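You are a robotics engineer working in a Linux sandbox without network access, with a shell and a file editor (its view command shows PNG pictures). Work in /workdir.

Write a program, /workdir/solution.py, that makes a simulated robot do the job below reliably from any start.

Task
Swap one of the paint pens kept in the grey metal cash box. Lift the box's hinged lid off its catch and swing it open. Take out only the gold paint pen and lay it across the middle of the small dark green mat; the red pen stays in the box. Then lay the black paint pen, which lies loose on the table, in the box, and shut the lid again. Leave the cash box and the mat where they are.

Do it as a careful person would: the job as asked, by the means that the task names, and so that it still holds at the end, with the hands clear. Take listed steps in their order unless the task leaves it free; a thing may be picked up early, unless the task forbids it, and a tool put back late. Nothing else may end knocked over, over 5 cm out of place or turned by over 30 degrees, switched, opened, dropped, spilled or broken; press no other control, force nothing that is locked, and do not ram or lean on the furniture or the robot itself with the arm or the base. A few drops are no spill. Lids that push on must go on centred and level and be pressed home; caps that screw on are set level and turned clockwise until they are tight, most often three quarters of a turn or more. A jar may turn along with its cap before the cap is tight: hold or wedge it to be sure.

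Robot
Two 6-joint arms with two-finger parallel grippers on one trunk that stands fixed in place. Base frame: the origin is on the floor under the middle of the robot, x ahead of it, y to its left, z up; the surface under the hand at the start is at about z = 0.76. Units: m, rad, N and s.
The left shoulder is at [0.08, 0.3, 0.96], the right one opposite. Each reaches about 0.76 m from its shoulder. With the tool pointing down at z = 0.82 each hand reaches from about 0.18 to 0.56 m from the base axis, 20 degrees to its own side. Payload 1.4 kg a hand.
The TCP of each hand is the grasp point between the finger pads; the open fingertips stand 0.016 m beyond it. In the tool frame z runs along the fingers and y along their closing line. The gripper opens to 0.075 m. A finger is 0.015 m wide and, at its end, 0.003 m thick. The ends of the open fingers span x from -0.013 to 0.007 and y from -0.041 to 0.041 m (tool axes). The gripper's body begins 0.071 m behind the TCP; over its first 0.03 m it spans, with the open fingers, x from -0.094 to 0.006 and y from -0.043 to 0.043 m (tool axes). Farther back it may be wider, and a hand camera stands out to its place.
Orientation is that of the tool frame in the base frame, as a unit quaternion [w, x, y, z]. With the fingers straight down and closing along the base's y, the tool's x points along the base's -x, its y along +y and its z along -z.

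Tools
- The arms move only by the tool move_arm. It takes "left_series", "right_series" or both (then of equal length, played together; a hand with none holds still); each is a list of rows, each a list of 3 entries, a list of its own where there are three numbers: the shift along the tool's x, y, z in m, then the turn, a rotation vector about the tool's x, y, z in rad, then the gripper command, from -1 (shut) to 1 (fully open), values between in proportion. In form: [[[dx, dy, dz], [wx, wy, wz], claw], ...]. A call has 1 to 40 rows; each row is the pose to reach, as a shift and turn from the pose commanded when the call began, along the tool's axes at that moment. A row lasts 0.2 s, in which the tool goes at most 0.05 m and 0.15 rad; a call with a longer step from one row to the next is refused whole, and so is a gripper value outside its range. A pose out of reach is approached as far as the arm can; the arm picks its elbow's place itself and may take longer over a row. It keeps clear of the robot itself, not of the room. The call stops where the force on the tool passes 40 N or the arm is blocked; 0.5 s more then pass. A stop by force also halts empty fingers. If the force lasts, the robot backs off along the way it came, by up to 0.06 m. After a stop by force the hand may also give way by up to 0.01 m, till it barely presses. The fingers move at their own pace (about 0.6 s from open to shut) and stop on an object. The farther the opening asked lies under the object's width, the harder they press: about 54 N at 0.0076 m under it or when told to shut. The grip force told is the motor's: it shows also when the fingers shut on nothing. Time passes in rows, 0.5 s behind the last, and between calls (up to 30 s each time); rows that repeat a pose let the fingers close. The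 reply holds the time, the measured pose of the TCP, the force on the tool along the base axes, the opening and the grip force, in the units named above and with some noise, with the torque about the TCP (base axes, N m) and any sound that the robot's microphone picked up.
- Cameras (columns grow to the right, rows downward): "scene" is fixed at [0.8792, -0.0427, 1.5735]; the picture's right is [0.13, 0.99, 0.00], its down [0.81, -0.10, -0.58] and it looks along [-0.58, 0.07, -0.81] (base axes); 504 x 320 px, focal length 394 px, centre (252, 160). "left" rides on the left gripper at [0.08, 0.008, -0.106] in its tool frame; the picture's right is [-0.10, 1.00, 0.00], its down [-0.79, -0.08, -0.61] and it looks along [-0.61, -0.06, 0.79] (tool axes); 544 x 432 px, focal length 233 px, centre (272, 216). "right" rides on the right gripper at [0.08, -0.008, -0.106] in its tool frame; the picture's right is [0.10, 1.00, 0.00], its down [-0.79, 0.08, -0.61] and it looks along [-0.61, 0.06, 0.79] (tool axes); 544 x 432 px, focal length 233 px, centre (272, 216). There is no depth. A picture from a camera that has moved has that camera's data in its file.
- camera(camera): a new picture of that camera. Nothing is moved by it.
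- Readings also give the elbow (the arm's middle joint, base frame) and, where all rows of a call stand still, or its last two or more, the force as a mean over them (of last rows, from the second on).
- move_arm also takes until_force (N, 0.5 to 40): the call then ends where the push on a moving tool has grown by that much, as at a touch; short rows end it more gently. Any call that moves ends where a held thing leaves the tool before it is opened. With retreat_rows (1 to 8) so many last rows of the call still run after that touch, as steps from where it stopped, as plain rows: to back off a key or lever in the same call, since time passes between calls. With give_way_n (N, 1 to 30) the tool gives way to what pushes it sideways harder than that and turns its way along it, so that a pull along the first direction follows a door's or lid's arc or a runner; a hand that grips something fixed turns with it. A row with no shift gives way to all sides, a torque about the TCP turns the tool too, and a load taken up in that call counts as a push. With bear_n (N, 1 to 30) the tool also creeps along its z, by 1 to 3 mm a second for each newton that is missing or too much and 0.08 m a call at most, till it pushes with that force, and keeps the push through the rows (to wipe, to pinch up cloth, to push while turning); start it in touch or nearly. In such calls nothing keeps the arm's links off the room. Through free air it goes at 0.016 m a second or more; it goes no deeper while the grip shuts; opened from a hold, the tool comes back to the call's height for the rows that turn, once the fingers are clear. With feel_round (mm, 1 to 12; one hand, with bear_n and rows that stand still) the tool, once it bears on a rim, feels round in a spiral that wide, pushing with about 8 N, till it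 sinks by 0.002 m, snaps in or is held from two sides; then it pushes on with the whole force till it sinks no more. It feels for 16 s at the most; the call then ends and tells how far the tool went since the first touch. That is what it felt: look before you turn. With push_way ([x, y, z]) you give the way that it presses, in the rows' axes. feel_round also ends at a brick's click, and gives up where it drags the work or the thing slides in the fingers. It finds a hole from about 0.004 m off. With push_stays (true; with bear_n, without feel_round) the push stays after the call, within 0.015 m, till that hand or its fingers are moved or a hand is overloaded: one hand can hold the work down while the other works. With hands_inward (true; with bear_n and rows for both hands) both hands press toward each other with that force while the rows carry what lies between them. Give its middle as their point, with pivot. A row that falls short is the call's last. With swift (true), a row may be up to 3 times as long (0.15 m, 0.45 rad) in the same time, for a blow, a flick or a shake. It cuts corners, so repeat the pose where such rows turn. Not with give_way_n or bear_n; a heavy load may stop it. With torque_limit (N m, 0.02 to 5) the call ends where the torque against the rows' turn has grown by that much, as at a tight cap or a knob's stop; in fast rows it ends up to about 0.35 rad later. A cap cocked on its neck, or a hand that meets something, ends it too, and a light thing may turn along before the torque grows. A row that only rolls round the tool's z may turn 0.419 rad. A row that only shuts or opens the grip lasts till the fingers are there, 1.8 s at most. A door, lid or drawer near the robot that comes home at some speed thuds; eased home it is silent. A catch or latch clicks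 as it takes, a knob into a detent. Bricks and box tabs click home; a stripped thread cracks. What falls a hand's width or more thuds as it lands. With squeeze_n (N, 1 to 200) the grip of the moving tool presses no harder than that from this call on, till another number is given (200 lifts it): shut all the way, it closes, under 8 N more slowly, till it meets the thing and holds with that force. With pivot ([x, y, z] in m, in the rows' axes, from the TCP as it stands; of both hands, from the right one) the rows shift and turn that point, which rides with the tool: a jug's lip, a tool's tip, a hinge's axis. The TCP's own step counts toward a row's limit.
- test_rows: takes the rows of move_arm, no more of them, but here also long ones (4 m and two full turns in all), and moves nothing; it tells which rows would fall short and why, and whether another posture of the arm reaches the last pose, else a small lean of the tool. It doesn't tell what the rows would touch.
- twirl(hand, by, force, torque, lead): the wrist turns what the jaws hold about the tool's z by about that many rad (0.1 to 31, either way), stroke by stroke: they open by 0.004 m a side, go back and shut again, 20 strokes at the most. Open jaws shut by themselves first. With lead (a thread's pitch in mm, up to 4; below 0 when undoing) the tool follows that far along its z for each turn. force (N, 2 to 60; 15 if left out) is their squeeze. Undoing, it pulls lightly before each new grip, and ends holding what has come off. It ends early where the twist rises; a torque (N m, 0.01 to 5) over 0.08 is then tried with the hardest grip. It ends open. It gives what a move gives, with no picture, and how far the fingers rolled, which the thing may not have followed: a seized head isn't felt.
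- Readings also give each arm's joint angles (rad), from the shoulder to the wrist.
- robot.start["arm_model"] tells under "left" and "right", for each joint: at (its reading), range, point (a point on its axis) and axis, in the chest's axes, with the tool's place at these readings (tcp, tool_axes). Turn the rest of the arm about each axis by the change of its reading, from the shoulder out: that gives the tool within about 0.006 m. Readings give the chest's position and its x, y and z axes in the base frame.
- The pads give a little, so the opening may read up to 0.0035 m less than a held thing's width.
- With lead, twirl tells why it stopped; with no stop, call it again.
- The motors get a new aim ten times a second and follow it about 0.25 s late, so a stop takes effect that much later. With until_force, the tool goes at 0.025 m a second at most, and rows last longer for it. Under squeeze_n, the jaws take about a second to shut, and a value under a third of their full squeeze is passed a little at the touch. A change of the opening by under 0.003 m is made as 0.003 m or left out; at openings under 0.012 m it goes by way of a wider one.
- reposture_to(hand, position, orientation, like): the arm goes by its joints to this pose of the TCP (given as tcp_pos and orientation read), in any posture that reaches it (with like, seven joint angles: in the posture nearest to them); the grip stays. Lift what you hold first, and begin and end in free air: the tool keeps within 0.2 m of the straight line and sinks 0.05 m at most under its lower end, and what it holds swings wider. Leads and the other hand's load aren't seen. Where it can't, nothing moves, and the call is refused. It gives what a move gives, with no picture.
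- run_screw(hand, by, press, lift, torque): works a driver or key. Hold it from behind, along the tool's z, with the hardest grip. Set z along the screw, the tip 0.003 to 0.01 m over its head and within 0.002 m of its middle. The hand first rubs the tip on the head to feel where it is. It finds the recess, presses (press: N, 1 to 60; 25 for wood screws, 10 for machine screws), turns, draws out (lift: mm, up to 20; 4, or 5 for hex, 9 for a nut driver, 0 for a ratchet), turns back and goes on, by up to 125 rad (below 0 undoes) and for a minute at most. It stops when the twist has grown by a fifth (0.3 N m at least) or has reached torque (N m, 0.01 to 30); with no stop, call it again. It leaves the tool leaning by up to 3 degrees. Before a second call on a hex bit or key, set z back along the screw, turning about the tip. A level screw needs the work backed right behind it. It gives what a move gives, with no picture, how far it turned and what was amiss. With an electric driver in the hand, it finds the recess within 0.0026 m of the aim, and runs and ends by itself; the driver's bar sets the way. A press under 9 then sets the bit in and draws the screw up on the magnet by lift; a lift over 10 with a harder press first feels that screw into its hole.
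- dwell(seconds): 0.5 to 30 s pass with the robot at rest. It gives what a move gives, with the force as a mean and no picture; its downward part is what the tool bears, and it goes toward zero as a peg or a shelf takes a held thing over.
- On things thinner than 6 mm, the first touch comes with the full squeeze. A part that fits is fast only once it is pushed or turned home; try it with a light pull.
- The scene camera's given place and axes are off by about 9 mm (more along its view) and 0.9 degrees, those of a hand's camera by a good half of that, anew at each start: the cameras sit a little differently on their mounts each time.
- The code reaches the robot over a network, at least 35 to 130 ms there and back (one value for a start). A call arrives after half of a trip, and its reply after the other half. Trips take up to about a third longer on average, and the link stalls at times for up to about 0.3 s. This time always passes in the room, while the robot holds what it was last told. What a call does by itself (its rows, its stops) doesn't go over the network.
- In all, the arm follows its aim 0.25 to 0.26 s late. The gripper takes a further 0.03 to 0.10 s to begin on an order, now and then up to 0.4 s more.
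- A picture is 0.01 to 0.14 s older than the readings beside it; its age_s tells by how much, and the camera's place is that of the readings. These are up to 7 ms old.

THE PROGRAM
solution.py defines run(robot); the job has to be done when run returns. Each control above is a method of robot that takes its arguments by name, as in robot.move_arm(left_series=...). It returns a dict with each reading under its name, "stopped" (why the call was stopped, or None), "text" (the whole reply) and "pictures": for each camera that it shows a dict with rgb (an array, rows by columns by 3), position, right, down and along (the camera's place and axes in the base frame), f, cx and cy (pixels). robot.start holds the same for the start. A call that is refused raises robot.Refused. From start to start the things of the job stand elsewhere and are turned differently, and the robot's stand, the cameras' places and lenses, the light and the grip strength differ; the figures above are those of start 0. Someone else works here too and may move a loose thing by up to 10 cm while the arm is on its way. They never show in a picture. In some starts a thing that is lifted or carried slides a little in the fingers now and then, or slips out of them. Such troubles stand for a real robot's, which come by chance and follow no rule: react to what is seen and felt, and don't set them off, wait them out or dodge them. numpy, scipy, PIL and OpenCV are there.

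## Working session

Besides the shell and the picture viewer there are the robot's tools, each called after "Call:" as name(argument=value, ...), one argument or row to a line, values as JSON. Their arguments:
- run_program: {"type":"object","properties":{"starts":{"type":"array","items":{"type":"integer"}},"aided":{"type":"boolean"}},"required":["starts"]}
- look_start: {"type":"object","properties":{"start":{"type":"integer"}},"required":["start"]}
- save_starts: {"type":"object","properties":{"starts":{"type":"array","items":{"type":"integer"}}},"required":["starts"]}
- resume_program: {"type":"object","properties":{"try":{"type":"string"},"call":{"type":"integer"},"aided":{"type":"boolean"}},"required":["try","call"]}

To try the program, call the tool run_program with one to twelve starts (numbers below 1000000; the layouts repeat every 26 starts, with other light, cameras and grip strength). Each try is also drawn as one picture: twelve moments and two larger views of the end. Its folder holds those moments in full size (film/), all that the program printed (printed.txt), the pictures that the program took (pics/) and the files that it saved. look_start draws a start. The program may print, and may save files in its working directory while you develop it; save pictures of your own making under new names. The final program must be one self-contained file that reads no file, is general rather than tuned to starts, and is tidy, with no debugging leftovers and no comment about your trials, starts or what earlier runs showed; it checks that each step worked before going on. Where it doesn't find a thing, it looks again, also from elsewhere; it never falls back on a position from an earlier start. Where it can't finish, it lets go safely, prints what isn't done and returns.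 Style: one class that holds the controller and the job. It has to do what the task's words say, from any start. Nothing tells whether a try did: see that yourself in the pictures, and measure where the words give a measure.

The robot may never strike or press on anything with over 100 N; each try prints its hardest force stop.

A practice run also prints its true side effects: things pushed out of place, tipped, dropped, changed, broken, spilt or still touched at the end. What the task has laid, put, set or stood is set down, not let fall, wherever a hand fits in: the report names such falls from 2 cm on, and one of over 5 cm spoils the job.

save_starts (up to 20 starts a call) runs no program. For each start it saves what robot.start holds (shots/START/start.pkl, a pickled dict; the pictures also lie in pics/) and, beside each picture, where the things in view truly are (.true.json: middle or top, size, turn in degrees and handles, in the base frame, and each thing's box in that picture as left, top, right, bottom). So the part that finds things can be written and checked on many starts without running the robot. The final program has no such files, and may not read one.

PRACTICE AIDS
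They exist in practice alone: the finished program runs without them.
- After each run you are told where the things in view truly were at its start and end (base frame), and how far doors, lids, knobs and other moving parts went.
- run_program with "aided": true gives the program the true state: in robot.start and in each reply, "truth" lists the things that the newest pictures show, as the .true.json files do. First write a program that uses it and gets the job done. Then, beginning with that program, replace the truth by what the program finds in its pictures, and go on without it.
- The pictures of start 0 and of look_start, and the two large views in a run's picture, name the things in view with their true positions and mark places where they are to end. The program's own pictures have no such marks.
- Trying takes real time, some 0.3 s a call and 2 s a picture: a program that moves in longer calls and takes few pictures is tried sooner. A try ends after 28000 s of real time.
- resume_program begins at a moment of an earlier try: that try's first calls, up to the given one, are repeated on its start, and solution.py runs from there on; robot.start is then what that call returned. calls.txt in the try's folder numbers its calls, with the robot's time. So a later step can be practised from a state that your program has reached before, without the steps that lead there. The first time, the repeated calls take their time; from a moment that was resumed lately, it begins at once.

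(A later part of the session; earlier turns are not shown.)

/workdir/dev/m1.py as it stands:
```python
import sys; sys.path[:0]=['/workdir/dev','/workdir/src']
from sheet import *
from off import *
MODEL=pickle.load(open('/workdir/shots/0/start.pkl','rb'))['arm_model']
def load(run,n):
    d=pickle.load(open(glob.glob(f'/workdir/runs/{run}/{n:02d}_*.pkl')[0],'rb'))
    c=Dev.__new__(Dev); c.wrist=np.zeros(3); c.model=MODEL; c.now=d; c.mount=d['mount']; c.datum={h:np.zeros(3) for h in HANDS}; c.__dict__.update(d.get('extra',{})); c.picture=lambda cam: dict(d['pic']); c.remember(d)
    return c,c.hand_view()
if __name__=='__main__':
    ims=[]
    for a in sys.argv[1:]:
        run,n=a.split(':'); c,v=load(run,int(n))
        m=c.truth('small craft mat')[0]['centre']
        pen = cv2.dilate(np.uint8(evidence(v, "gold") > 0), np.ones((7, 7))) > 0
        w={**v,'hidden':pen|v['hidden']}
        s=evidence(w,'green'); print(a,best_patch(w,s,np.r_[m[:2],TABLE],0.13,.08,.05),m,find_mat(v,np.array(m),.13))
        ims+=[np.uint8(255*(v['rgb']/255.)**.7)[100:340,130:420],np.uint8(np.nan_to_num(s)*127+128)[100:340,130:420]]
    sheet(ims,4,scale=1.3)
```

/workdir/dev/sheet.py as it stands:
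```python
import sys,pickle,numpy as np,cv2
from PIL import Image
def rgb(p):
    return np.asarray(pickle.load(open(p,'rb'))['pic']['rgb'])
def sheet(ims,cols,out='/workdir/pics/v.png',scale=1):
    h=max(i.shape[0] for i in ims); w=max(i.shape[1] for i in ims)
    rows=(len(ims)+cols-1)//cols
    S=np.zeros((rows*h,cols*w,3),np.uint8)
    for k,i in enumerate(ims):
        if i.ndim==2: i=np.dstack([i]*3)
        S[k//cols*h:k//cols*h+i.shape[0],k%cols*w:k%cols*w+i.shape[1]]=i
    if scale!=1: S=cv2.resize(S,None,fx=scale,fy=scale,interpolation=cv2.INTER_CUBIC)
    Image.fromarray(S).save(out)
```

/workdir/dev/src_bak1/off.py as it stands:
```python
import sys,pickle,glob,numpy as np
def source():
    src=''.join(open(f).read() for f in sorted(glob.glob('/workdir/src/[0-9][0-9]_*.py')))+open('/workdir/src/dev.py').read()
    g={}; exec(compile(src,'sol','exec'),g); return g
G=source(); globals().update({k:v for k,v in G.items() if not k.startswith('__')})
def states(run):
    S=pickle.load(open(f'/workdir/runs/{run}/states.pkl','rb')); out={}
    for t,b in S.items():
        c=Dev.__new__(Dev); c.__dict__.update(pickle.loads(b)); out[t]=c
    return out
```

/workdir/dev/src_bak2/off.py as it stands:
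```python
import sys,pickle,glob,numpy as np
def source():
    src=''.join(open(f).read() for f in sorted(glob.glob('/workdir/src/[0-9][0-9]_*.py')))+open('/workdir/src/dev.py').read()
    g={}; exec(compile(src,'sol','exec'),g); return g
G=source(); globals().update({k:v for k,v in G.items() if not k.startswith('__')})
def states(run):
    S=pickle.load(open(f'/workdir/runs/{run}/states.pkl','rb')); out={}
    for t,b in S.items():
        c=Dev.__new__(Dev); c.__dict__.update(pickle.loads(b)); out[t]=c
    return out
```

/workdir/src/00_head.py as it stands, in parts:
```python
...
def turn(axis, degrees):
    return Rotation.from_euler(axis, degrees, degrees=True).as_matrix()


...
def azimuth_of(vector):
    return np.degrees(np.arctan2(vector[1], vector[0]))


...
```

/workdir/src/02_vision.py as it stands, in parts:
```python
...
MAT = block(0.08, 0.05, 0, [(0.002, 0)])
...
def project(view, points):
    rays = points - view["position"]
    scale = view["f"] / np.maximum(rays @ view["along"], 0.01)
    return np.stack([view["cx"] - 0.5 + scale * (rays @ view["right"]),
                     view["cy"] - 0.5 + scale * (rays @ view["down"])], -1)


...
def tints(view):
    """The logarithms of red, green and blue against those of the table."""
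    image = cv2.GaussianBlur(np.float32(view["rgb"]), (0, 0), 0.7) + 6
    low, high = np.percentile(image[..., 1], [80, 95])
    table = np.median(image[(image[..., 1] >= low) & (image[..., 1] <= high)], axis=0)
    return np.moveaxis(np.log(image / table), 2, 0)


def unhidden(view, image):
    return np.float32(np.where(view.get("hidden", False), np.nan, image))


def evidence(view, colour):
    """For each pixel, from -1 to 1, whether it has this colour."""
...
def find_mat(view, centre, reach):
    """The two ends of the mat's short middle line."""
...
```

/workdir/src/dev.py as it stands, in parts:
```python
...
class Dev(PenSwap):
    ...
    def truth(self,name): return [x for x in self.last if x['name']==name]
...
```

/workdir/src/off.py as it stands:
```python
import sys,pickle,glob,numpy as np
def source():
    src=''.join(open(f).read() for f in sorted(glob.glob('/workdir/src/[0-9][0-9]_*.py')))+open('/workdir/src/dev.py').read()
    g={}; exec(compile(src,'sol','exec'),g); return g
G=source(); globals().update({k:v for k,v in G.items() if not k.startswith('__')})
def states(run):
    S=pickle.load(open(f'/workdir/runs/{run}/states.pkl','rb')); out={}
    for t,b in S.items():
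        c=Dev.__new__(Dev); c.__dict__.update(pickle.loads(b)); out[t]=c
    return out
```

Call:
run_program(
  starts=[52,55,56,57,58,59,61,64],
  aided=true,
)

```text
start 52: the program ran to its end; ended at 255 s after 168 calls; force stops 0; side effects: none; picture: runs/057_start52/film.png
truly, at the start (base frame, m): cash box lid middle [0.52, 0.098, 0.836], turned to -0.0 degrees (shut 0.0, open 105.0); small craft mat middle [0.524, -0.116, 0.761], turned 78.0 degrees; paint pen middle [0.386, -0.08, 0.766], turned -90.0 degrees; cash box middle [0.52, 0.1, 0.786], turned 0.0 degrees; paint pen cap middle [0.333, -0.081, 0.766], turned -90.0 degrees; paint pen middle [0.536, 0.1, 0.77], turned -90.0 degrees; tape backing middle [0.624, -0.136, 0.76], its own corners [[0.66, -0.116, 0.76], [0.586, -0.12, 0.76], [0.588, -0.156, 0.76], [0.663, -0.152, 0.76]], 100% lying open; tape backing middle [0.677, -0.243, 0.76], its own corners [[0.68, -0.216, 0.76], [0.653, -0.23, 0.76], [0.674, -0.269, 0.76], [0.701, -0.255, 0.76]], 100% lying open; 35 dollar hang tag middle [0.395, 0.587, 0.76], turned 180.0 degrees; 50 dollar hang tag middle [0.452, 0.587, 0.76], turned -177.0 degrees; ribbon offcut middle [0.69, -0.367, 0.762]; water glass middle [0.35, -0.633, 0.813], turned -90.0 degrees; paper scrap middle [0.683, -0.502, 0.761], its own corners [[0.729, -0.466, 0.76], [0.624, -0.5, 0.76], [0.636, -0.538, 0.76], [0.741, -0.504, 0.76]], 100% lying open; packed bath pouf middle [0.696, 0.517, 0.815], turned -86.0 degrees; fern gift bow middle [0.703, 0.491, 0.986], turned -88.0 degrees; body mist bottle middle [0.75, 0.459, 0.855], turned -85.0 degrees
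truly, at the end (base frame, m): cash box lid middle [0.525, 0.101, 0.836], turned to -0.0 degrees (shut 0.0, open 105.0); paint pen middle [0.524, -0.116, 0.768], turned -102.0 degrees; small craft mat middle [0.524, -0.116, 0.761], turned 78.0 degrees; cash box top [0.525, 0.103, 0.764], turned 0.0 degrees; 35 dollar hang tag middle [0.395, 0.587, 0.76], turned 180.0 degrees; water glass middle [0.35, -0.633, 0.813], turned -90.0 degrees; paint pen cap middle [0.472, -0.105, 0.768], turned -102.0 degrees; 50 dollar hang tag middle [0.452, 0.587, 0.76], turned -177.0 degrees; cash box middle [0.525, 0.103, 0.786], turned 0.0 degrees; tape backing middle [0.624, -0.136, 0.76], its own corners [[0.66, -0.116, 0.76], [0.586, -0.12, 0.76], [0.588, -0.156, 0.76], [0.663, -0.152, 0.76]], 100% lying open; empty gift bag middle [0.465, -0.715, 0.861]; tape backing middle [0.677, -0.243, 0.76], its own corners [[0.68, -0.216, 0.76], [0.653, -0.23, 0.76], [0.674, -0.269, 0.76], [0.701, -0.255, 0.76]], 100% lying open; ribbon offcut middle [0.69, -0.367, 0.762]; fern gift bow middle [0.703, 0.491, 0.986], turned -88.0 degrees; packed bath pouf middle [0.696, 0.517, 0.815], turned -86.0 degrees
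truly, parts that move: cash box lid turns from 0 (shut) to 105 (open) degrees: -0 at the start, -0 to 105 on the way, -0 at the end
102.7 grip 0.013 46.8 [ 0.     -0.0003  0.0075] pen[496, 79, 11]/-92.0/89 mat[524, -116, 1]/78.0/0 pen[386, -80, 6]/-90.0/90 pen[543, 102, 10]/-89.0/90
138.0 off 0.0045 pen[524, -116, 8]/-102.0/90 mat[524, -116, 1]/78.0/0 pen[386, -80, 6]/-90.0/90 pen[543, 102, 10]/-89.0/90
185.1 grip 0.0133 46.5 [0.0004 0.0013 0.0052] pen[524, -116, 8]/-102.0/90 mat[524, -116, 1]/78.0/0 pen[388, -71, 6]/-87.0/90 pen[543, 102, 10]/-89.0/90
215.2 off 0.0041 pen[524, -116, 8]/-102.0/90 mat[524, -116, 1]/78.0/0 pen[515, 71, 10]/-88.0/90 pen[543, 102, 10]/-89.0/90
231.2 pic 28 spot red None
239.5 handle 0.0078 26.8 R [-18.5 -50.8  94.3] [-0.1 -1.5  1.8] L [ -5.   9. 101.] [ 1.  0. -2.] lid 13.1 box [ 4. -4.] moved [6. 2.] 0.0 0
    245.1 ['heard: click']
251.0 shut R [ -18.  -134.6   92.6] [-0.7 -1.2  0.2] L [ -7.  -1. 120.] [-2.  0.  3.] lid -0.0 box [ 3. -3.] moved [5. 3.] 0.0 0
The gold pen lies across the mat, the black pen is in the box and the lid is shut.

start 55: the program ran to its end; ended at 313 s after 261 calls; force stops 0; side effects: none; picture: runs/057_start55/film.png
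truly, at the start (base frame, m): cash box lid middle [0.47, 0.098, 0.836], turned to -0.0 degrees (shut 0.0, open 105.0); small craft mat middle [0.392, -0.227, 0.761], turned 138.0 degrees; paint pen middle [0.336, -0.08, 0.766], turned -90.0 degrees; cash box middle [0.47, 0.1, 0.786], turned 0.0 degrees; tape backing middle [0.627, -0.243, 0.76], its own corners [[0.63, -0.216, 0.76], [0.603, -0.23, 0.76], [0.624, -0.269, 0.76], [0.651, -0.255, 0.76]], 100% lying open; tape backing middle [0.574, -0.136, 0.76], its own corners [[0.61, -0.116, 0.76], [0.536, -0.12, 0.76], [0.538, -0.156, 0.76], [0.613, -0.152, 0.76]], 100% lying open; paint pen cap middle [0.283, -0.081, 0.766], turned -90.0 degrees; ribbon offcut middle [0.64, -0.367, 0.762]; 50 dollar hang tag middle [0.402, 0.587, 0.76], turned -177.0 degrees; 35 dollar hang tag middle [0.345, 0.587, 0.76], turned 180.0 degrees; paper scrap middle [0.633, -0.502, 0.761], its own corners [[0.679, -0.466, 0.76], [0.574, -0.5, 0.76], [0.586, -0.538, 0.76], [0.691, -0.504, 0.76]], 100% lying open; 25 dollar hang tag middle [0.288, 0.587, 0.76], turned 177.0 degrees; packed bath pouf middle [0.646, 0.517, 0.815], turned -86.0 degrees; fern gift bow middle [0.653, 0.491, 0.986], turned -88.0 degrees; clear cap middle [0.7, 0.459, 0.934], turned -85.0 degrees; body mist bottle middle [0.7, 0.459, 0.855], turned -85.0 degrees
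truly, at the end (base frame, m): cash box lid middle [0.476, 0.1, 0.836], turned to -0.0 degrees (shut 0.0, open 105.0); paint pen middle [0.392, -0.228, 0.768], turned -43.0 degrees; small craft mat middle [0.392, -0.227, 0.761], turned 138.0 degrees; cash box top [0.476, 0.103, 0.764], turned 1.0 degrees; paint pen cap middle [0.357, -0.268, 0.769], turned -43.0 degrees; 25 dollar hang tag middle [0.288, 0.587, 0.76], turned 177.0 degrees; 35 dollar hang tag middle [0.345, 0.587, 0.76], turned 180.0 degrees; water glass middle [0.3, -0.633, 0.813], turned -90.0 degrees; 50 dollar hang tag middle [0.402, 0.587, 0.76], turned -177.0 degrees; cash box middle [0.476, 0.103, 0.786], turned 1.0 degrees; tape backing middle [0.627, -0.243, 0.76], its own corners [[0.63, -0.216, 0.76], [0.603, -0.23, 0.76], [0.624, -0.269, 0.76], [0.651, -0.255, 0.76]], 100% lying open; tape backing middle [0.574, -0.136, 0.76], its own corners [[0.61, -0.116, 0.76], [0.536, -0.12, 0.76], [0.538, -0.156, 0.76], [0.613, -0.152, 0.76]], 100% lying open; ribbon offcut middle [0.64, -0.367, 0.762]; fern gift bow middle [0.653, 0.491, 0.986], turned -88.0 degrees; empty gift bag middle [0.415, -0.715, 0.861]; packed bath pouf middle [0.646, 0.517, 0.815], turned -86.0 degrees
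truly, parts that move: cash box lid turns from 0 (shut) to 105 (open) degrees: -0 at the start, -0 to 105 on the way, -0 at the end
104.0 grip 0.0132 51.8 [-0.0006  0.0007  0.0047] pen[446, 79, 10]/-92.0/90 mat[392, -227, 1]/138.0/0 pen[336, -80, 6]/-90.0/90 pen[496, 102, 10]/-88.0/90
186.7 off 0.0067 pen[392, -228, 8]/-43.0/90 mat[392, -227, 1]/138.0/0 pen[336, -80, 6]/-90.0/90 pen[496, 102, 10]/-88.0/90
237.2 grip 0.0116 52.0 [-0.0005 -0.0003  0.0034] pen[392, -228, 8]/-43.0/90 mat[392, -227, 1]/138.0/0 pen[336, -80, 6]/-90.0/90 pen[496, 102, 10]/-88.0/90
271.7 off 0.0062 pen[392, -228, 8]/-43.0/90 mat[392, -227, 1]/138.0/0 pen[478, 65, 10]/-89.0/90 pen[496, 102, 10]/-88.0/90
288.9 pic 34 spot red None
297.4 handle 0.0078 20.5 R [-18.3 -52.4  94.4] [ 0.1 -1.1  3. ] L [ -6.  16. 103.] [ 2. -1. -4.] lid 17.5 box [ 4. -1.] moved [10.  0.] 2.0 0
    303.2 ['heard: click']
309.2 shut R [ -16.7 -136.3   94.7] [-0.7 -1.1 -0.1] L [ -7.   5. 122.] [-2.  0.  3.] lid -0.0 box [0. 2.] moved [6. 3.] 1.0 0
The gold pen lies across the mat, the black pen is in the box and the lid is shut.

start 56: the program ran to its end; ended at 294 s after 205 calls; force stops 0; side effects: none; picture: runs/057_start56/film.png
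truly, at the start (base frame, m): cash box lid middle [0.47, 0.098, 0.836], turned to -0.0 degrees (shut 0.0, open 105.0); small craft mat middle [0.405, -0.153, 0.761], turned -41.0 degrees; paint pen middle [0.336, -0.08, 0.766], turned -90.0 degrees; cash box middle [0.47, 0.1, 0.786], turned 0.0 degrees; tape backing middle [0.627, -0.243, 0.76], its own corners [[0.63, -0.216, 0.76], [0.603, -0.23, 0.76], [0.624, -0.269, 0.76], [0.651, -0.255, 0.76]], 100% lying open; tape backing middle [0.574, -0.136, 0.76], its own corners [[0.61, -0.116, 0.76], [0.536, -0.12, 0.76], [0.538, -0.156, 0.76], [0.613, -0.152, 0.76]], 100% lying open; paint pen cap middle [0.283, -0.081, 0.766], turned -90.0 degrees; ribbon offcut middle [0.64, -0.367, 0.762]; 50 dollar hang tag middle [0.402, 0.587, 0.76], turned -177.0 degrees; 35 dollar hang tag middle [0.345, 0.587, 0.76], turned 180.0 degrees; paper scrap middle [0.633, -0.502, 0.761], its own corners [[0.679, -0.466, 0.76], [0.574, -0.5, 0.76], [0.586, -0.538, 0.76], [0.691, -0.504, 0.76]], 100% lying open; packed bath pouf middle [0.646, 0.517, 0.815], turned -86.0 degrees; 25 dollar hang tag middle [0.288, 0.587, 0.76], turned 177.0 degrees; fern gift bow middle [0.653, 0.491, 0.986], turned -88.0 degrees; body mist bottle middle [0.7, 0.459, 0.855], turned -85.0 degrees; fern gift bag middle [0.686, 0.501, 0.861]
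truly, at the end (base frame, m): cash box lid middle [0.476, 0.097, 0.836], turned to -0.0 degrees (shut 0.0, open 105.0); paint pen middle [0.407, -0.146, 0.768], turned -39.0 degrees; small craft mat middle [0.406, -0.152, 0.761], turned -41.0 degrees; cash box top [0.476, 0.1, 0.764], turned 1.0 degrees; paint pen cap middle [0.374, -0.188, 0.768], turned -39.0 degrees; 25 dollar hang tag middle [0.288, 0.587, 0.76], turned 177.0 degrees; 35 dollar hang tag middle [0.345, 0.587, 0.76], turned 180.0 degrees; water glass middle [0.3, -0.633, 0.813], turned -90.0 degrees; 50 dollar hang tag middle [0.402, 0.587, 0.76], turned -177.0 degrees; cash box middle [0.476, 0.1, 0.786], turned 1.0 degrees; tape backing middle [0.574, -0.136, 0.76], its own corners [[0.61, -0.116, 0.76], [0.536, -0.12, 0.76], [0.538, -0.156, 0.76], [0.613, -0.152, 0.76]], 100% lying open; tape backing middle [0.627, -0.243, 0.76], its own corners [[0.63, -0.216, 0.76], [0.603, -0.23, 0.76], [0.624, -0.269, 0.76], [0.651, -0.255, 0.76]], 100% lying open; ribbon offcut middle [0.64, -0.367, 0.762]; fern gift bow middle [0.653, 0.491, 0.986], turned -88.0 degrees; empty gift bag middle [0.415, -0.715, 0.861]; packed bath pouf middle [0.646, 0.517, 0.815], turned -86.0 degrees
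truly, parts that move: cash box lid turns from 0 (shut) to 105 (open) degrees: -0 at the start, -0 to 105 on the way, -0 at the end
103.5 grip 0.0132 46.7 [0.0004 0.0006 0.0032] pen[443, 82, 10]/-93.0/90 mat[405, -153, 1]/-41.0/0 pen[336, -80, 6]/-90.0/90 pen[492, 103, 10]/-89.0/90
143.7 pic 19 spot mat None
177.7 off 0.0026 pen[407, -146, 8]/-39.0/90 mat[406, -152, 1]/-41.0/0 pen[336, -80, 6]/-90.0/90 pen[492, 103, 10]/-89.0/90
224.5 grip 0.01 42.5 [0.0001 0.0011 0.0038] pen[407, -146, 8]/-39.0/90 mat[406, -152, 1]/-41.0/0 pen[336, -78, 6]/-90.0/90 pen[492, 103, 10]/-89.0/90
254.0 off 0.0027 pen[407, -146, 8]/-39.0/90 mat[406, -152, 1]/-41.0/0 pen[460, 71, 10]/-89.0/90 pen[492, 103, 10]/-89.0/90
270.3 pic 34 spot red None
278.2 handle 0.0078 22.2 R [-17.3 -52.1  92.9] [-0.1 -1.4  3. ] L [ -4.   9. 107.] [ 2. -0. -5.] lid 13.0 box [ 5. -2.] moved [6. 3.] 0.0 0
    283.9 ['heard: click']
290.1 shut R [ -15.7 -135.3   93.9] [-0.4 -1.1  0.7] L [ -4.   1. 128.] [-1. -0.  2.] lid -0.0 box [ 4. -5.] moved [5. 0.] 1.0 0
The gold pen lies across the mat, the black pen is in the box and the lid is shut.

start 57: the program ran to its end; ended at 265 s after 168 calls; force stops 0; side effects: none; picture: runs/057_start57/film.png
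truly, at the start (base frame, m): cash box lid middle [0.52, 0.098, 0.836], turned to -0.0 degrees (shut 0.0, open 105.0); small craft mat middle [0.488, -0.258, 0.761], turned 159.0 degrees; paint pen middle [0.386, -0.08, 0.766], turned -90.0 degrees; paint pen cap middle [0.333, -0.081, 0.766], turned -90.0 degrees; cash box middle [0.52, 0.1, 0.786], turned 0.0 degrees; tape backing middle [0.624, -0.136, 0.76], its own corners [[0.66, -0.116, 0.76], [0.586, -0.12, 0.76], [0.588, -0.156, 0.76], [0.663, -0.152, 0.76]], 100% lying open; tape backing middle [0.677, -0.243, 0.76], its own corners [[0.68, -0.216, 0.76], [0.653, -0.23, 0.76], [0.674, -0.269, 0.76], [0.701, -0.255, 0.76]], 100% lying open; 35 dollar hang tag middle [0.395, 0.587, 0.76], turned 180.0 degrees; 50 dollar hang tag middle [0.452, 0.587, 0.76], turned -177.0 degrees; ribbon offcut middle [0.69, -0.367, 0.762]; water glass middle [0.35, -0.633, 0.813], turned -90.0 degrees; paper scrap middle [0.683, -0.502, 0.761], its own corners [[0.729, -0.466, 0.76], [0.624, -0.5, 0.76], [0.636, -0.538, 0.76], [0.741, -0.504, 0.76]], 100% lying open; packed bath pouf middle [0.696, 0.517, 0.815], turned -86.0 degrees; body mist bottle middle [0.75, 0.459, 0.855], turned -85.0 degrees; fern gift bag middle [0.736, 0.501, 0.861]; soap box middle [0.715, -0.556, 0.79], turned -164.0 degrees
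truly, at the end (base frame, m): cash box lid middle [0.521, 0.104, 0.836], turned to -0.0 degrees (shut 0.0, open 105.0); paint pen middle [0.501, -0.255, 0.769], turned -26.0 degrees; small craft mat middle [0.491, -0.258, 0.761], turned 160.0 degrees; paint pen cap middle [0.478, -0.302, 0.769], turned -26.0 degrees; 35 dollar hang tag middle [0.395, 0.587, 0.76], turned 180.0 degrees; water glass middle [0.35, -0.633, 0.813], turned -90.0 degrees; 50 dollar hang tag middle [0.452, 0.587, 0.76], turned -177.0 degrees; cash box middle [0.521, 0.106, 0.786], turned 1.0 degrees; tape backing middle [0.624, -0.136, 0.76], its own corners [[0.66, -0.116, 0.76], [0.586, -0.12, 0.76], [0.588, -0.156, 0.76], [0.663, -0.152, 0.76]], 100% lying open; empty gift bag middle [0.465, -0.715, 0.861]; tape backing middle [0.677, -0.243, 0.76], its own corners [[0.68, -0.216, 0.76], [0.653, -0.23, 0.76], [0.674, -0.269, 0.76], [0.701, -0.255, 0.76]], 100% lying open; ribbon offcut middle [0.69, -0.367, 0.762]
truly, parts that move: cash box lid turns from 0 (shut) to 105 (open) degrees: -0 at the start, -0 to 105 on the way, -0 at the end
109.6 grip 0.0126 37.6 [0.0017 0.0012 0.0088] pen[490, 85, 10]/-90.0/90 mat[488, -258, 1]/159.0/0 pen[386, -80, 6]/-90.0/90 pen[539, 103, 10]/-89.0/90
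146.0 pic 17 spot mat None
153.3 off 0.0092 pen[501, -255, 9]/-26.0/89 mat[491, -258, 1]/160.0/0 pen[386, -80, 6]/-90.0/90 pen[539, 103, 10]/-89.0/90
201.9 grip 0.0132 45.0 [-0.0035 -0.001   0.0055] pen[501, -255, 9]/-26.0/89 mat[491, -258, 1]/160.0/0 pen[388, -78, 6]/-89.0/90 pen[539, 103, 10]/-89.0/90
223.7 off 0.0090 pen[501, -255, 9]/-26.0/89 mat[491, -258, 1]/160.0/0 pen[503, 72, 10]/-88.0/90 pen[539, 103, 10]/-89.0/90
240.8 pic 29 spot red None
249.0 handle 0.0076 43.8 R [-19.5 -53.   90.3] [-0.4 -1.3  2.4] L [ -3.   7. 109.] [ 3. -1. -5.] lid 13.2 box [ 4. -2.] moved [3. 4.] 1.0 0
    255.0 ['heard: click']
260.9 shut R [ -19.5 -136.5   89. ] [-1.  -1.4 -0.4] L [ -5.  -4. 132.] [-1.  0.  2.] lid -0.0 box [ 2. -0.] moved [1. 6.] 1.0 0
The gold pen lies across the mat, the black pen is in the box and the lid is shut.

start 58: the program ran to its end; ended at 265 s after 169 calls; force stops 0; side effects: none; picture: runs/057_start58/film.png
truly, at the start (base frame, m): cash box lid middle [0.52, 0.098, 0.836], turned to -0.0 degrees (shut 0.0, open 105.0); small craft mat middle [0.502, -0.219, 0.761], turned -148.0 degrees; paint pen middle [0.386, -0.08, 0.766], turned -90.0 degrees; paint pen cap middle [0.333, -0.081, 0.766], turned -90.0 degrees; cash box middle [0.52, 0.1, 0.786], turned 0.0 degrees; tape backing middle [0.624, -0.136, 0.76], its own corners [[0.66, -0.116, 0.76], [0.586, -0.12, 0.76], [0.588, -0.156, 0.76], [0.663, -0.152, 0.76]], 100% lying open; tape backing middle [0.677, -0.243, 0.76], its own corners [[0.68, -0.216, 0.76], [0.653, -0.23, 0.76], [0.674, -0.269, 0.76], [0.701, -0.255, 0.76]], 100% lying open; 35 dollar hang tag middle [0.395, 0.587, 0.76], turned 180.0 degrees; 50 dollar hang tag middle [0.452, 0.587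, 0.76], turned -177.0 degrees; 25 dollar hang tag middle [0.338, 0.587, 0.76], turned 177.0 degrees; ribbon offcut middle [0.69, -0.367, 0.762]; packed bath pouf middle [0.696, 0.517, 0.815], turned -86.0 degrees; fern gift bow middle [0.703, 0.491, 0.986], turned -88.0 degrees; body mist bottle middle [0.75, 0.459, 0.855], turned -85.0 degrees; fern gift bag middle [0.736, 0.501, 0.861]; bottle cap middle [0.744, 0.534, 0.914], turned -83.0 degrees
truly, at the end (base frame, m): cash box lid middle [0.523, 0.102, 0.836], turned to -0.0 degrees (shut 0.0, open 105.0); paint pen middle [0.505, -0.217, 0.768], turned -144.0 degrees; small craft mat middle [0.502, -0.219, 0.761], turned -148.0 degrees; paint pen cap middle [0.474, -0.175, 0.769], turned -144.0 degrees; 25 dollar hang tag middle [0.338, 0.587, 0.76], turned 177.0 degrees; 35 dollar hang tag middle [0.395, 0.587, 0.76], turned 180.0 degrees; water glass middle [0.35, -0.633, 0.813], turned -90.0 degrees; paint pen cap middle [0.486, 0.105, 0.77], turned -92.0 degrees; 50 dollar hang tag middle [0.452, 0.587, 0.76], turned -177.0 degrees; cash box middle [0.523, 0.104, 0.786], turned -2.0 degrees; empty gift bag middle [0.465, -0.715, 0.861]; tape backing middle [0.624, -0.136, 0.76], its own corners [[0.66, -0.116, 0.76], [0.586, -0.12, 0.76], [0.588, -0.156, 0.76], [0.663, -0.152, 0.76]], 100% lying open; tape backing middle [0.677, -0.243, 0.76], its own corners [[0.68, -0.216, 0.76], [0.653, -0.23, 0.76], [0.674, -0.269, 0.76], [0.701, -0.255, 0.76]], 100% lying open; ribbon offcut middle [0.69, -0.367, 0.762]; fern gift bow middle [0.703, 0.491, 0.986], turned -88.0 degrees; packed bath pouf middle [0.696, 0.517, 0.815], turned -86.0 degrees
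truly, parts that move: cash box lid turns from 0 (shut) to 105 (open) degrees: -0 at the start, -0 to 105 on the way, -0 at the end
109.1 grip 0.0132 47.2 [-0.0003  0.0004  0.0067] pen[490, 95, 10]/-92.0/90 mat[502, -219, 1]/-148.0/0 pen[386, -80, 6]/-90.0/90 pen[539, 115, 10]/-90.0/90
142.7 off 0.0067 pen[505, -217, 8]/-144.0/90 mat[502, -219, 1]/-148.0/0 pen[386, -80, 6]/-90.0/90 pen[539, 115, 10]/-90.0/90
190.2 grip 0.0132 47.4 [-0.0004  0.0006  0.0051] pen[505, -217, 8]/-144.0/90 mat[502, -219, 1]/-148.0/0 pen[386, -79, 6]/-90.0/90 pen[539, 115, 10]/-90.0/90
223.2 off 0.0066 pen[505, -217, 8]/-144.0/90 mat[502, -219, 1]/-148.0/0 pen[499, 88, 10]/-89.0/90 pen[539, 116, 10]/-90.0/90
239.9 pic 28 spot red None
248.5 handle 0.0078 34.2 R [-18.6 -56.3  85.4] [-0.  -0.   3.6] L [ -0.  12. 111.] [ 3. -2. -6.] lid 11.8 box [5. 9.] moved [ 5. 10.] 0.0 0
    254.4 ['heard: click']
260.3 shut R [ -17.3 -140.7   85.2] [-0.1 -0.2  0.8] L [ -2.   5. 132.] [-1. -0.  2.] lid -0.0 box [3. 3.] moved [3. 4.] -2.0 0
The gold pen lies across the mat, the black pen is in the box and the lid is shut.

start 59: the program ran to its end; ended at 271 s after 174 calls; force stops 0; side effects: none; picture: runs/057_start59/film.png
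truly, at the start (base frame, m): cash box lid middle [0.52, 0.098, 0.836], turned to -0.0 degrees (shut 0.0, open 105.0); small craft mat middle [0.529, -0.119, 0.761], turned -67.0 degrees; paint pen middle [0.386, -0.08, 0.766], turned -90.0 degrees; paint pen cap middle [0.333, -0.081, 0.766], turned -90.0 degrees; cash box middle [0.52, 0.1, 0.786], turned 0.0 degrees; tape backing middle [0.624, -0.136, 0.76], its own corners [[0.66, -0.116, 0.76], [0.586, -0.12, 0.76], [0.588, -0.156, 0.76], [0.663, -0.152, 0.76]], 100% lying open; tape backing middle [0.677, -0.243, 0.76], its own corners [[0.68, -0.216, 0.76], [0.653, -0.23, 0.76], [0.674, -0.269, 0.76], [0.701, -0.255, 0.76]], 100% lying open; 35 dollar hang tag middle [0.395, 0.587, 0.76], turned 180.0 degrees; 50 dollar hang tag middle [0.452, 0.587, 0.76], turned -177.0 degrees; 25 dollar hang tag middle [0.338, 0.587, 0.76], turned 177.0 degrees; ribbon offcut middle [0.69, -0.367, 0.762]; water glass middle [0.35, -0.633, 0.813], turned -90.0 degrees; paper scrap middle [0.683, -0.502, 0.761], its own corners [[0.729, -0.466, 0.76], [0.624, -0.5, 0.76], [0.636, -0.538, 0.76], [0.741, -0.504, 0.76]], 100% lying open; packed bath pouf middle [0.696, 0.517, 0.815], turned -86.0 degrees; fern gift bow middle [0.703, 0.491, 0.986], turned -88.0 degrees; body mist bottle middle [0.75, 0.459, 0.855], turned -85.0 degrees
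truly, at the end (base frame, m): cash box lid middle [0.522, 0.105, 0.836], turned to -0.0 degrees (shut 0.0, open 105.0); paint pen middle [0.538, -0.114, 0.768], turned -71.0 degrees; small craft mat middle [0.535, -0.117, 0.761], turned -69.0 degrees; 25 dollar hang tag middle [0.338, 0.587, 0.76], turned 177.0 degrees; 35 dollar hang tag middle [0.395, 0.587, 0.76], turned 180.0 degrees; water glass middle [0.35, -0.633, 0.813], turned -90.0 degrees; paint pen cap middle [0.488, -0.132, 0.768], turned -71.0 degrees; 50 dollar hang tag middle [0.452, 0.587, 0.76], turned -177.0 degrees; cash box middle [0.522, 0.108, 0.786], turned 1.0 degrees; empty gift bag middle [0.465, -0.715, 0.861]; tape backing middle [0.624, -0.136, 0.76], its own corners [[0.66, -0.116, 0.76], [0.586, -0.12, 0.76], [0.588, -0.156, 0.76], [0.663, -0.152, 0.76]], 100% lying open; tape backing middle [0.677, -0.243, 0.76], its own corners [[0.68, -0.216, 0.76], [0.653, -0.23, 0.76], [0.674, -0.269, 0.76], [0.701, -0.255, 0.76]], 100% lying open; ribbon offcut middle [0.69, -0.367, 0.762]; fern gift bow middle [0.703, 0.491, 0.986], turned -88.0 degrees
truly, parts that move: cash box lid turns from 0 (shut) to 105 (open) degrees: -0 at the start, -0 to 105 on the way, -0 at the end
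111.9 grip 0.0135 49.0 [-0.0007 -0.0009  0.0052] pen[491, 89, 10]/-91.0/90 mat[529, -119, 1]/-67.0/0 pen[386, -80, 6]/-90.0/90 pen[539, 111, 10]/-89.0/90
153.3 off 0.0010 pen[538, -114, 8]/-71.0/90 mat[535, -117, 1]/-69.0/0 pen[386, -80, 6]/-90.0/90 pen[539, 111, 10]/-89.0/90
199.6 grip 0.0135 48.8 [-0.0004  0.      0.0048] pen[538, -114, 8]/-71.0/90 mat[535, -117, 1]/-69.0/0 pen[386, -77, 6]/-90.0/90 pen[539, 111, 10]/-89.0/90
230.0 off 0.0011 pen[538, -114, 8]/-71.0/90 mat[535, -117, 1]/-69.0/0 pen[501, 82, 10]/-88.0/90 pen[539, 111, 10]/-89.0/90
246.6 pic 29 spot red None
254.7 handle 0.0078 45.8 R [-17.9 -53.4  89.8] [-0.5 -1.3  3. ] L [ -1.  10. 113.] [ 3. -2. -7.] lid 13.1 box [12.  3.] moved [3. 7.] 0.0 0
    260.8 ['heard: click']
267.0 shut R [ -17.5 -138.    88.7] [-0.8 -1.1  0.1] L [ -4.   0. 132.] [-1.  0.  3.] lid -0.0 box [11.  4.] moved [2. 8.] 1.0 0
The gold pen lies across the mat, the black pen is in the box and the lid is shut.

start 61: the program ran to its end; ended at 253 s after 162 calls; force stops 0; side effects: none; picture: runs/057_start61/film.png
truly, at the start (base frame, m): cash box lid middle [0.47, 0.048, 0.836], turned to -0.0 degrees (shut 0.0, open 105.0); small craft mat middle [0.437, -0.3, 0.761], turned -70.0 degrees; paint pen middle [0.336, -0.13, 0.766], turned -90.0 degrees; paint pen cap middle [0.283, -0.131, 0.766], turned -90.0 degrees; tape backing middle [0.574, -0.186, 0.76], its own corners [[0.61, -0.166, 0.76], [0.536, -0.17, 0.76], [0.538, -0.206, 0.76], [0.613, -0.202, 0.76]], 100% lying open; tape backing middle [0.627, -0.293, 0.76], its own corners [[0.63, -0.266, 0.76], [0.603, -0.28, 0.76], [0.624, -0.319, 0.76], [0.651, -0.305, 0.76]], 100% lying open; 50 dollar hang tag middle [0.402, 0.537,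 0.76], turned -177.0 degrees; 35 dollar hang tag middle [0.345, 0.537, 0.76], turned 180.0 degrees; cash box middle [0.47, 0.05, 0.786], turned 0.0 degrees; 25 dollar hang tag middle [0.288, 0.537, 0.76], turned 177.0 degrees; packed bath pouf middle [0.646, 0.467, 0.815], turned -86.0 degrees; fern gift bow middle [0.653, 0.441, 0.986], turned -88.0 degrees; body mist bottle middle [0.7, 0.409, 0.855], turned -85.0 degrees; fern gift bag middle [0.686, 0.451, 0.861]; fern gift bag front handle middle [0.671, 0.445, 1.003], turned -88.0 degrees; bottle cap middle [0.694, 0.484, 0.914], turned -83.0 degrees
truly, at the end (base frame, m): cash box lid middle [0.473, 0.181, 0.894], turned to 105.0 degrees (shut 0.0, open 105.0); paint pen middle [0.437, -0.299, 0.768], turned -40.0 degrees; small craft mat middle [0.441, -0.299, 0.761], turned -69.0 degrees; paint pen middle [0.336, -0.13, 0.766], turned -90.0 degrees; cash box top [0.475, 0.051, 0.764], turned 1.0 degrees; paint pen cap middle [0.404, -0.34, 0.769], turned -40.0 degrees; paint pen cap middle [0.283, -0.131, 0.766], turned -90.0 degrees; 25 dollar hang tag middle [0.288, 0.537, 0.76], turned 177.0 degrees; 35 dollar hang tag middle [0.345, 0.537, 0.76], turned 180.0 degrees; 50 dollar hang tag middle [0.402, 0.537, 0.76], turned -177.0 degrees; tape backing middle [0.574, -0.186, 0.76], its own corners [[0.61, -0.166, 0.76], [0.536, -0.17, 0.76], [0.538, -0.206, 0.76], [0.613, -0.202, 0.76]], 100% lying open; paint pen cap middle [0.438, 0.05, 0.77], turned -89.0 degrees; tape backing middle [0.627, -0.293, 0.76], its own corners [[0.63, -0.266, 0.76], [0.603, -0.28, 0.76], [0.624, -0.319, 0.76], [0.651, -0.305, 0.76]], 100% lying open; cash box middle [0.475, 0.051, 0.786], turned 1.0 degrees; fern gift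 bow middle [0.653, 0.441, 0.986], turned -88.0 degrees; paint pen middle [0.49, 0.051, 0.77], turned -89.0 degrees
truly, parts that move: cash box lid turns from 0 (shut) to 105 (open) degrees: -0 at the start, -0 to 105 on the way, 105 at the end
104.2 grip 0.0133 52.8 [0.0012 0.0001 0.0019] pen[441, 30, 10]/-93.0/90 mat[437, -300, 1]/-70.0/0 pen[336, -130, 6]/-90.0/90 pen[490, 51, 10]/-89.0/90
Stopped: the gold pen cannot be set down on the mat. Not done: lay the gold pen across the mat; lay the black pen in the box; see that the gold pen still lies there; shut

start 64: the program ran to its end; ended at 317 s after 203 calls; force stops 0; side effects: none; picture: runs/057_start64/film.png
truly, at the start (base frame, m): cash box lid middle [0.52, 0.098, 0.836], turned to -0.0 degrees (shut 0.0, open 105.0); small craft mat middle [0.52, -0.315, 0.761], turned -142.0 degrees; paint pen middle [0.386, -0.08, 0.766], turned -90.0 degrees; cash box middle [0.52, 0.1, 0.786], turned 0.0 degrees; paint pen cap middle [0.333, -0.081, 0.766], turned -90.0 degrees; tape backing middle [0.624, -0.136, 0.76], its own corners [[0.66, -0.116, 0.76], [0.586, -0.12, 0.76], [0.588, -0.156, 0.76], [0.663, -0.152, 0.76]], 100% lying open; tape backing middle [0.677, -0.243, 0.76], its own corners [[0.68, -0.216, 0.76], [0.653, -0.23, 0.76], [0.674, -0.269, 0.76], [0.701, -0.255, 0.76]], 100% lying open; 35 dollar hang tag middle [0.395, 0.587, 0.76], turned 180.0 degrees; 50 dollar hang tag middle [0.452, 0.587, 0.76], turned -177.0 degrees; 25 dollar hang tag middle [0.338, 0.587, 0.76], turned 177.0 degrees; ribbon offcut middle [0.69, -0.367, 0.762]; water glass middle [0.35, -0.633, 0.813], turned -90.0 degrees; paper scrap middle [0.683, -0.502, 0.761], its own corners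 [[0.729, -0.466, 0.76], [0.624, -0.5, 0.76], [0.636, -0.538, 0.76], [0.741, -0.504, 0.76]], 100% lying open; packed bath pouf middle [0.696, 0.517, 0.815], turned -86.0 degrees; fern gift bow middle [0.703, 0.491, 0.986], turned -88.0 degrees; body mist bottle middle [0.75, 0.459, 0.855], turned -85.0 degrees
truly, at the end (base frame, m): cash box lid middle [0.522, 0.104, 0.836], turned to -0.0 degrees (shut 0.0, open 105.0); paint pen middle [0.521, -0.312, 0.768], turned 37.0 degrees; small craft mat middle [0.52, -0.315, 0.761], turned -142.0 degrees; paint pen cap middle [0.49, -0.27, 0.769], turned 37.0 degrees; 25 dollar hang tag middle [0.338, 0.587, 0.76], turned 177.0 degrees; 35 dollar hang tag middle [0.395, 0.587, 0.76], turned 180.0 degrees; water glass middle [0.35, -0.633, 0.813], turned -90.0 degrees; 50 dollar hang tag middle [0.452, 0.587, 0.76], turned -177.0 degrees; cash box middle [0.522, 0.106, 0.786], turned 1.0 degrees; empty gift bag back handle middle [0.465, -0.698, 1.007], turned -88.0 degrees; empty gift bag middle [0.465, -0.715, 0.861]; tape backing middle [0.624, -0.136, 0.76], its own corners [[0.66, -0.116, 0.76], [0.586, -0.12, 0.76], [0.588, -0.156, 0.76], [0.663, -0.152, 0.76]], 100% lying open; tape backing middle [0.677, -0.243, 0.76], its own corners [[0.68, -0.216, 0.76], [0.653, -0.23, 0.76], [0.674, -0.269, 0.76], [0.701, -0.255, 0.76]], 100% lying open; empty gift bag front handle middle [0.465, -0.731, 1.001], turned -90.0 degrees; ribbon offcut middle [0.69, -0.367, 0.762]; fern gift bow middle [0.703, 0.491, 0.986], turned -88.0 degrees
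truly, parts that move: cash box lid turns from 0 (shut) to 105 (open) degrees: -0 at the start, -0 to 105 on the way, -0 at the end
110.5 grip 0.0132 47.4 [-0.001   0.0002  0.0049] pen[491, 80, 10]/-91.0/90 mat[520, -315, 1]/-142.0/0 pen[386, -80, 6]/-90.0/90 pen[539, 104, 10]/-88.0/90
    112.7 ['stopped in row 5 (right hand): the held thing left the tool; the commanded pose is now the measured one']
158.0 grip 0.0116 47.1 [-0.0006  0.0012  0.0061] pen[488, 86, 10]/86.0/90 mat[520, -315, 1]/-142.0/0 pen[386, -80, 6]/-90.0/90 pen[539, 105, 10]/-89.0/90
194.5 off 0.0072 pen[521, -312, 8]/37.0/90 mat[520, -315, 1]/-142.0/0 pen[386, -80, 6]/-90.0/90 pen[539, 105, 10]/-89.0/90
243.6 grip 0.0132 48.2 [-0.0011  0.0001  0.005 ] pen[521, -312, 8]/37.0/90 mat[520, -315, 1]/-142.0/0 pen[387, -77, 6]/-90.0/90 pen[539, 105, 10]/-89.0/90
275.7 off 0.0067 pen[521, -312, 8]/37.0/90 mat[520, -315, 1]/-142.0/0 pen[503, 79, 10]/-86.0/90 pen[539, 105, 10]/-89.0/90
293.1 pic 34 spot red None
301.6 handle 0.0078 22.6 R [-17.7 -51.7  92.3] [-0.5 -1.6  2.3] L [ -3.  10. 106.] [ 2. -1. -4.] lid 12.7 box [-1.  0.] moved [2. 6.] 1.0 0
    307.3 ['heard: click']
313.3 shut R [ -18.9 -135.3   90.3] [-0.6 -1.3  0.2] L [ -3.  -1. 127.] [-1.  0.  2.] lid -0.0 box [-1.  0.] moved [2. 6.] 1.0 0
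The gold pen lies across the mat, the black pen is in the box and the lid is shut.
```

```bash
cd /workdir; for s in 61 55 56 57; do echo == $s; sed -n '/ grip /,/ off \|Stopped/p' runs/057_start$s/log.txt | grep "spot mat\|plan\|stub\|\['" | awk '/plan/{printf "%s\n",$0;next}{printf "%s ",$0}' | sed 's/  */ /g' | cut -c1-170 | head -14; done
```

```text
== 61
 plan [ 387. -316. 764.] [(-12.0, [18.0, 5.0, 0.0])]
108.5 stub 0.026000000000000002 108.5 pic 14 spot mat [ 409. -310. 456. -294.] plan [ 392. -315. 764.] [(-12.0, [19.0, 5.0, 0.0])]
110.1 stub 0.026000000000000002 110.1 pic 15 spot mat [ 409. -309. 456. -293.] plan [ 392. -315. 764.] [(-12.0, [19.0, 5.0, 0.0])]
133.3 stub 0.025 133.3 pic 16 spot mat [ 403. -322. 436. -284.] plan [ 390. -336. 764.] [(-12.0, [49.0, 5.0, 0.0])]
137.5 stub 0.025 137.5 pic 17 spot mat [ 433. -344. 419. -296.] plan [ 414. -277. 764.] [(-12.0, [-74.0, 5.0, 0.0])]
143.7 stub 0.028 143.7 pic 18 spot mat [ 410. -307. 458. -291.] plan [ 395. -312. 764.] [(-12.0, [19.0, 5.0, 0.0])]
149.1 stub 0.025 149.1 pic 19 spot mat [ 412. -308. 459. -292.] plan [ 394. -314. 764.] [(-12.0, [18.0, 5.0, 0.0])]
169.6 stub 0.025 169.6 pic 20 spot mat [ 408. -320. 444. -286.] plan [ 394. -333. 764.] [(-12.0, [43.0, 5.0, 0.0])]
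173.6 stub 0.025 173.6 pic 21 spot mat [ 434. -343. 421. -295.] plan [ 415. -277. 764.] [(-12.0, [-74.0, 5.0, 0.0])]
179.6 stub 0.028 179.6 pic 22 spot mat [ 412. -307. 460. -291.] plan [ 397. -312. 764.] [(-12.0, [18.0, 5.0, 0.0])]
185.0 stub 0.026000000000000002 185.0 pic 23 spot mat [ 414. -308. 461. -291.] plan [ 397. -314. 764.] [(-12.0, [20.0, 5.0, 0.0])]
205.8 stub 0.026000000000000002 205.8 pic 24 spot mat [ 410. -324. 443. -286.] plan [ 398. -338. 764.] [(-12.0, [49.0, 5.0, 0.0])]
209.9 stub 0.026000000000000002 209.9 pic 25 spot mat [ 438. -342. 424. -294.] plan [ 419. -277. 764.] [(-12.0, [-73.0, 5.0, 0.0])]
== 55
 plan [ 350. -274. 764.] [(-12.0, [47.0, 15.0, 0.0])]
108.4 stub 0.039 108.4 pic 14 spot mat [ 364. -259. 398. -222.] plan [ 361. -263. 764.] [(-12.0, [47.0, 15.0, 0.0])]
110.1 stub 0.036000000000000004 110.1 pic 15 spot mat [ 369. -260. 397. -218.] plan [ 365. -267. 764.] [(-12.0, [57.0, 15.0, 0.0])]
133.7 stub 0.037 133.7 pic 16 spot mat [ 375. -270. 387. -221.] plan [ 373. -277. 764.] [(-12.0, [76.0, 15.0, 0.0])]
137.6 stub 0.038 137.6 pic 17 spot mat [ 402. -155. 363. -124.] plan [ 355. -125. 764.] [(-7.3, [-29.0, 15.0, 0.0])]
143.4 stub 0.039 143.4 pic 18 spot mat [ 374. -256. 408. -220.] plan [ 371. -260. 764.] [(-12.0, [47.0, 15.0, 0.0])]
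148.4 stub 0.037 148.4 pic 19 spot mat [ 425. -250. 388. -217.] plan [ 383. -212. 764.] [(-12.0, [-42.0, 15.0, 0.0])]
153.6 stub 0.041 153.6 pic 20 spot mat [ 372. -247. 406. -210.] plan [ 370. -249. 764.] [(-12.0, [48.0, 15.0, 0.0])]
158.9 stub 0.038 158.9 pic 21 spot mat [ 369. -253. 404. -217.] plan [ 365. -258. 764.] [(-12.0, [46.0, 15.0, 0.0])]
179.9 stub 0.038 179.9 pic 22 spot mat [ 370. -252. 403. -215.] plan [ 366. -256. 764.] [(-12.0, [47.0, 15.0, 0.0])]
186.7 pic 23 spot mat [ 369. -253. 404. -216.] plan [458. 58. 768.] [(-7.0, [-1.0, 15.0, 6.0])]
271.7 pic 31 spot mat [ 372. -250. 406. -214.] 
== 56
 plan [ 363. -195. 764.] [(-12.0, [47.0, 15.0, 0.0])]
107.5 stub 0.031 107.5 pic 14 spot mat [ 386. -170. 420. -133.] plan [ 378. -180. 764.] [(-12.0, [47.0, 15.0, 0.0])]
109.0 stub 0.03 109.0 pic 15 spot mat [ 384. -169. 417. -132.] plan [ 375. -180. 764.] [(-12.0, [48.0, 15.0, 0.0])]
132.3 stub 0.03 132.3 pic 16 spot mat [ 387. -173. 416. -132.] plan [ 378. -184. 764.] [(-12.0, [54.0, 15.0, 0.0])]
136.2 stub 0.03 136.2 pic 17 spot mat [ 387. -180. 407. -134.] plan [ 382. -193. 764.] [(-12.0, [67.0, 15.0, 0.0])]
140.3 stub 0.03 140.3 pic 18 spot mat [ 391. -188. 399. -139.] plan [ 389. -202. 764.] [(-12.0, [81.0, 15.0, 0.0])]
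143.7 stub 0.03 143.7 pic 19 spot mat None 147.9 pic 20 spot mat [ 389. -169. 423. -132.] plan [ 380. -179. 764.] [(-12.0, [48.0, 15.0, 0.0])]
150.8 stub 0.031 150.8 pic 21 spot mat [ 388. -169. 420. -131.] plan [ 379. -178. 764.] [(-12.0, [49.0, 15.0, 0.0])]
171.2 stub 0.03 171.2 pic 22 spot mat [ 387. -169. 421. -132.] plan [ 378. -180. 764.] [(-12.0, [48.0, 15.0, 0.0])]
177.7 pic 23 spot mat [ 388. -171. 422. -134.] plan [440. 74. 768.] [(-6.8, [-0.0, 15.0, 6.0])]
254.0 pic 31 spot mat [ 388. -169. 421. -132.] 
== 57
 plan [ 468. -320. 764.] [(-12.0, [73.0, 20.0, 0.0])]
114.3 stub 0.038 114.3 pic 14 spot mat [ 509. -223. 460. -212.] plan [ 454. -211. 764.] [(-12.0, [-13.0, 20.0, 0.0])]
118.3 stub 0.034 118.3 pic 15 spot mat [ 480. -272. 495. -224.] plan [ 477. -281. 764.] [(-12.0, [73.0, 20.0, 0.0])]
123.5 stub 0.037 123.5 pic 16 spot mat [ 485. -283. 496. -234.] plan [ 484. -290. 764.] [(-12.0, [77.0, 20.0, 0.0])]
146.0 stub 0.038 146.0 pic 17 spot mat None plan [ 484. -289. 764.] [(-12.0, [77.0, 20.0, 0.0])]
153.3 pic 18 spot mat [ 486. -272. 500. -224.] plan [453. 79. 768.] [(-8.4, [6.0, 25.0, 0.0])]
223.7 pic 26 spot mat [ 485. -275. 499. -227.] 
```

```bash
cd /workdir/dev; cat > m5.py <<'E'
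from m1 import *
ims=[];sc=[];sh=[]
for a in sys.argv[1:]:
    run,n=a.split(':'); c,v=load(run,int(n))
    m=c.truth('small craft mat')[0]['centre']
    pen = cv2.dilate(np.uint8(evidence(v, "gold") > 0), np.ones((7, 7))) > 0
    w={**v,'hidden':pen|v['hidden']}
    s=evidence(w,'green'); r=find_mat(v,np.array(m),.13)
    im=np.uint8(255*(v['rgb']/255.)**.6).copy()
    if r is not None:
        cv2.polylines(im,[cv2.convexHull(np.int32(project(v,r.mean(0)+MAT@turn('z',azimuth_of(r[1]-r[0])-90).T)))],True,(255,0,0),1)
    red,green,blue=tints(v)
    k=np.s_[100:320,130:410]
    ims+=[im[k]]; sc+=[np.uint8(np.nan_to_num(s)*127+128)[k]]; sh+=[np.uint8(np.clip(np.nan_to_num(unhidden(w,3*(blue-red)-green))*80,0,255))[k]]
sheet(ims+sc+sh,len(ims))
E
python m5.py 057_start61:16 057_start61:17 057_start55:15 057_start55:17 057_start56:18 057_start57:14
```

```text
(no output)
```

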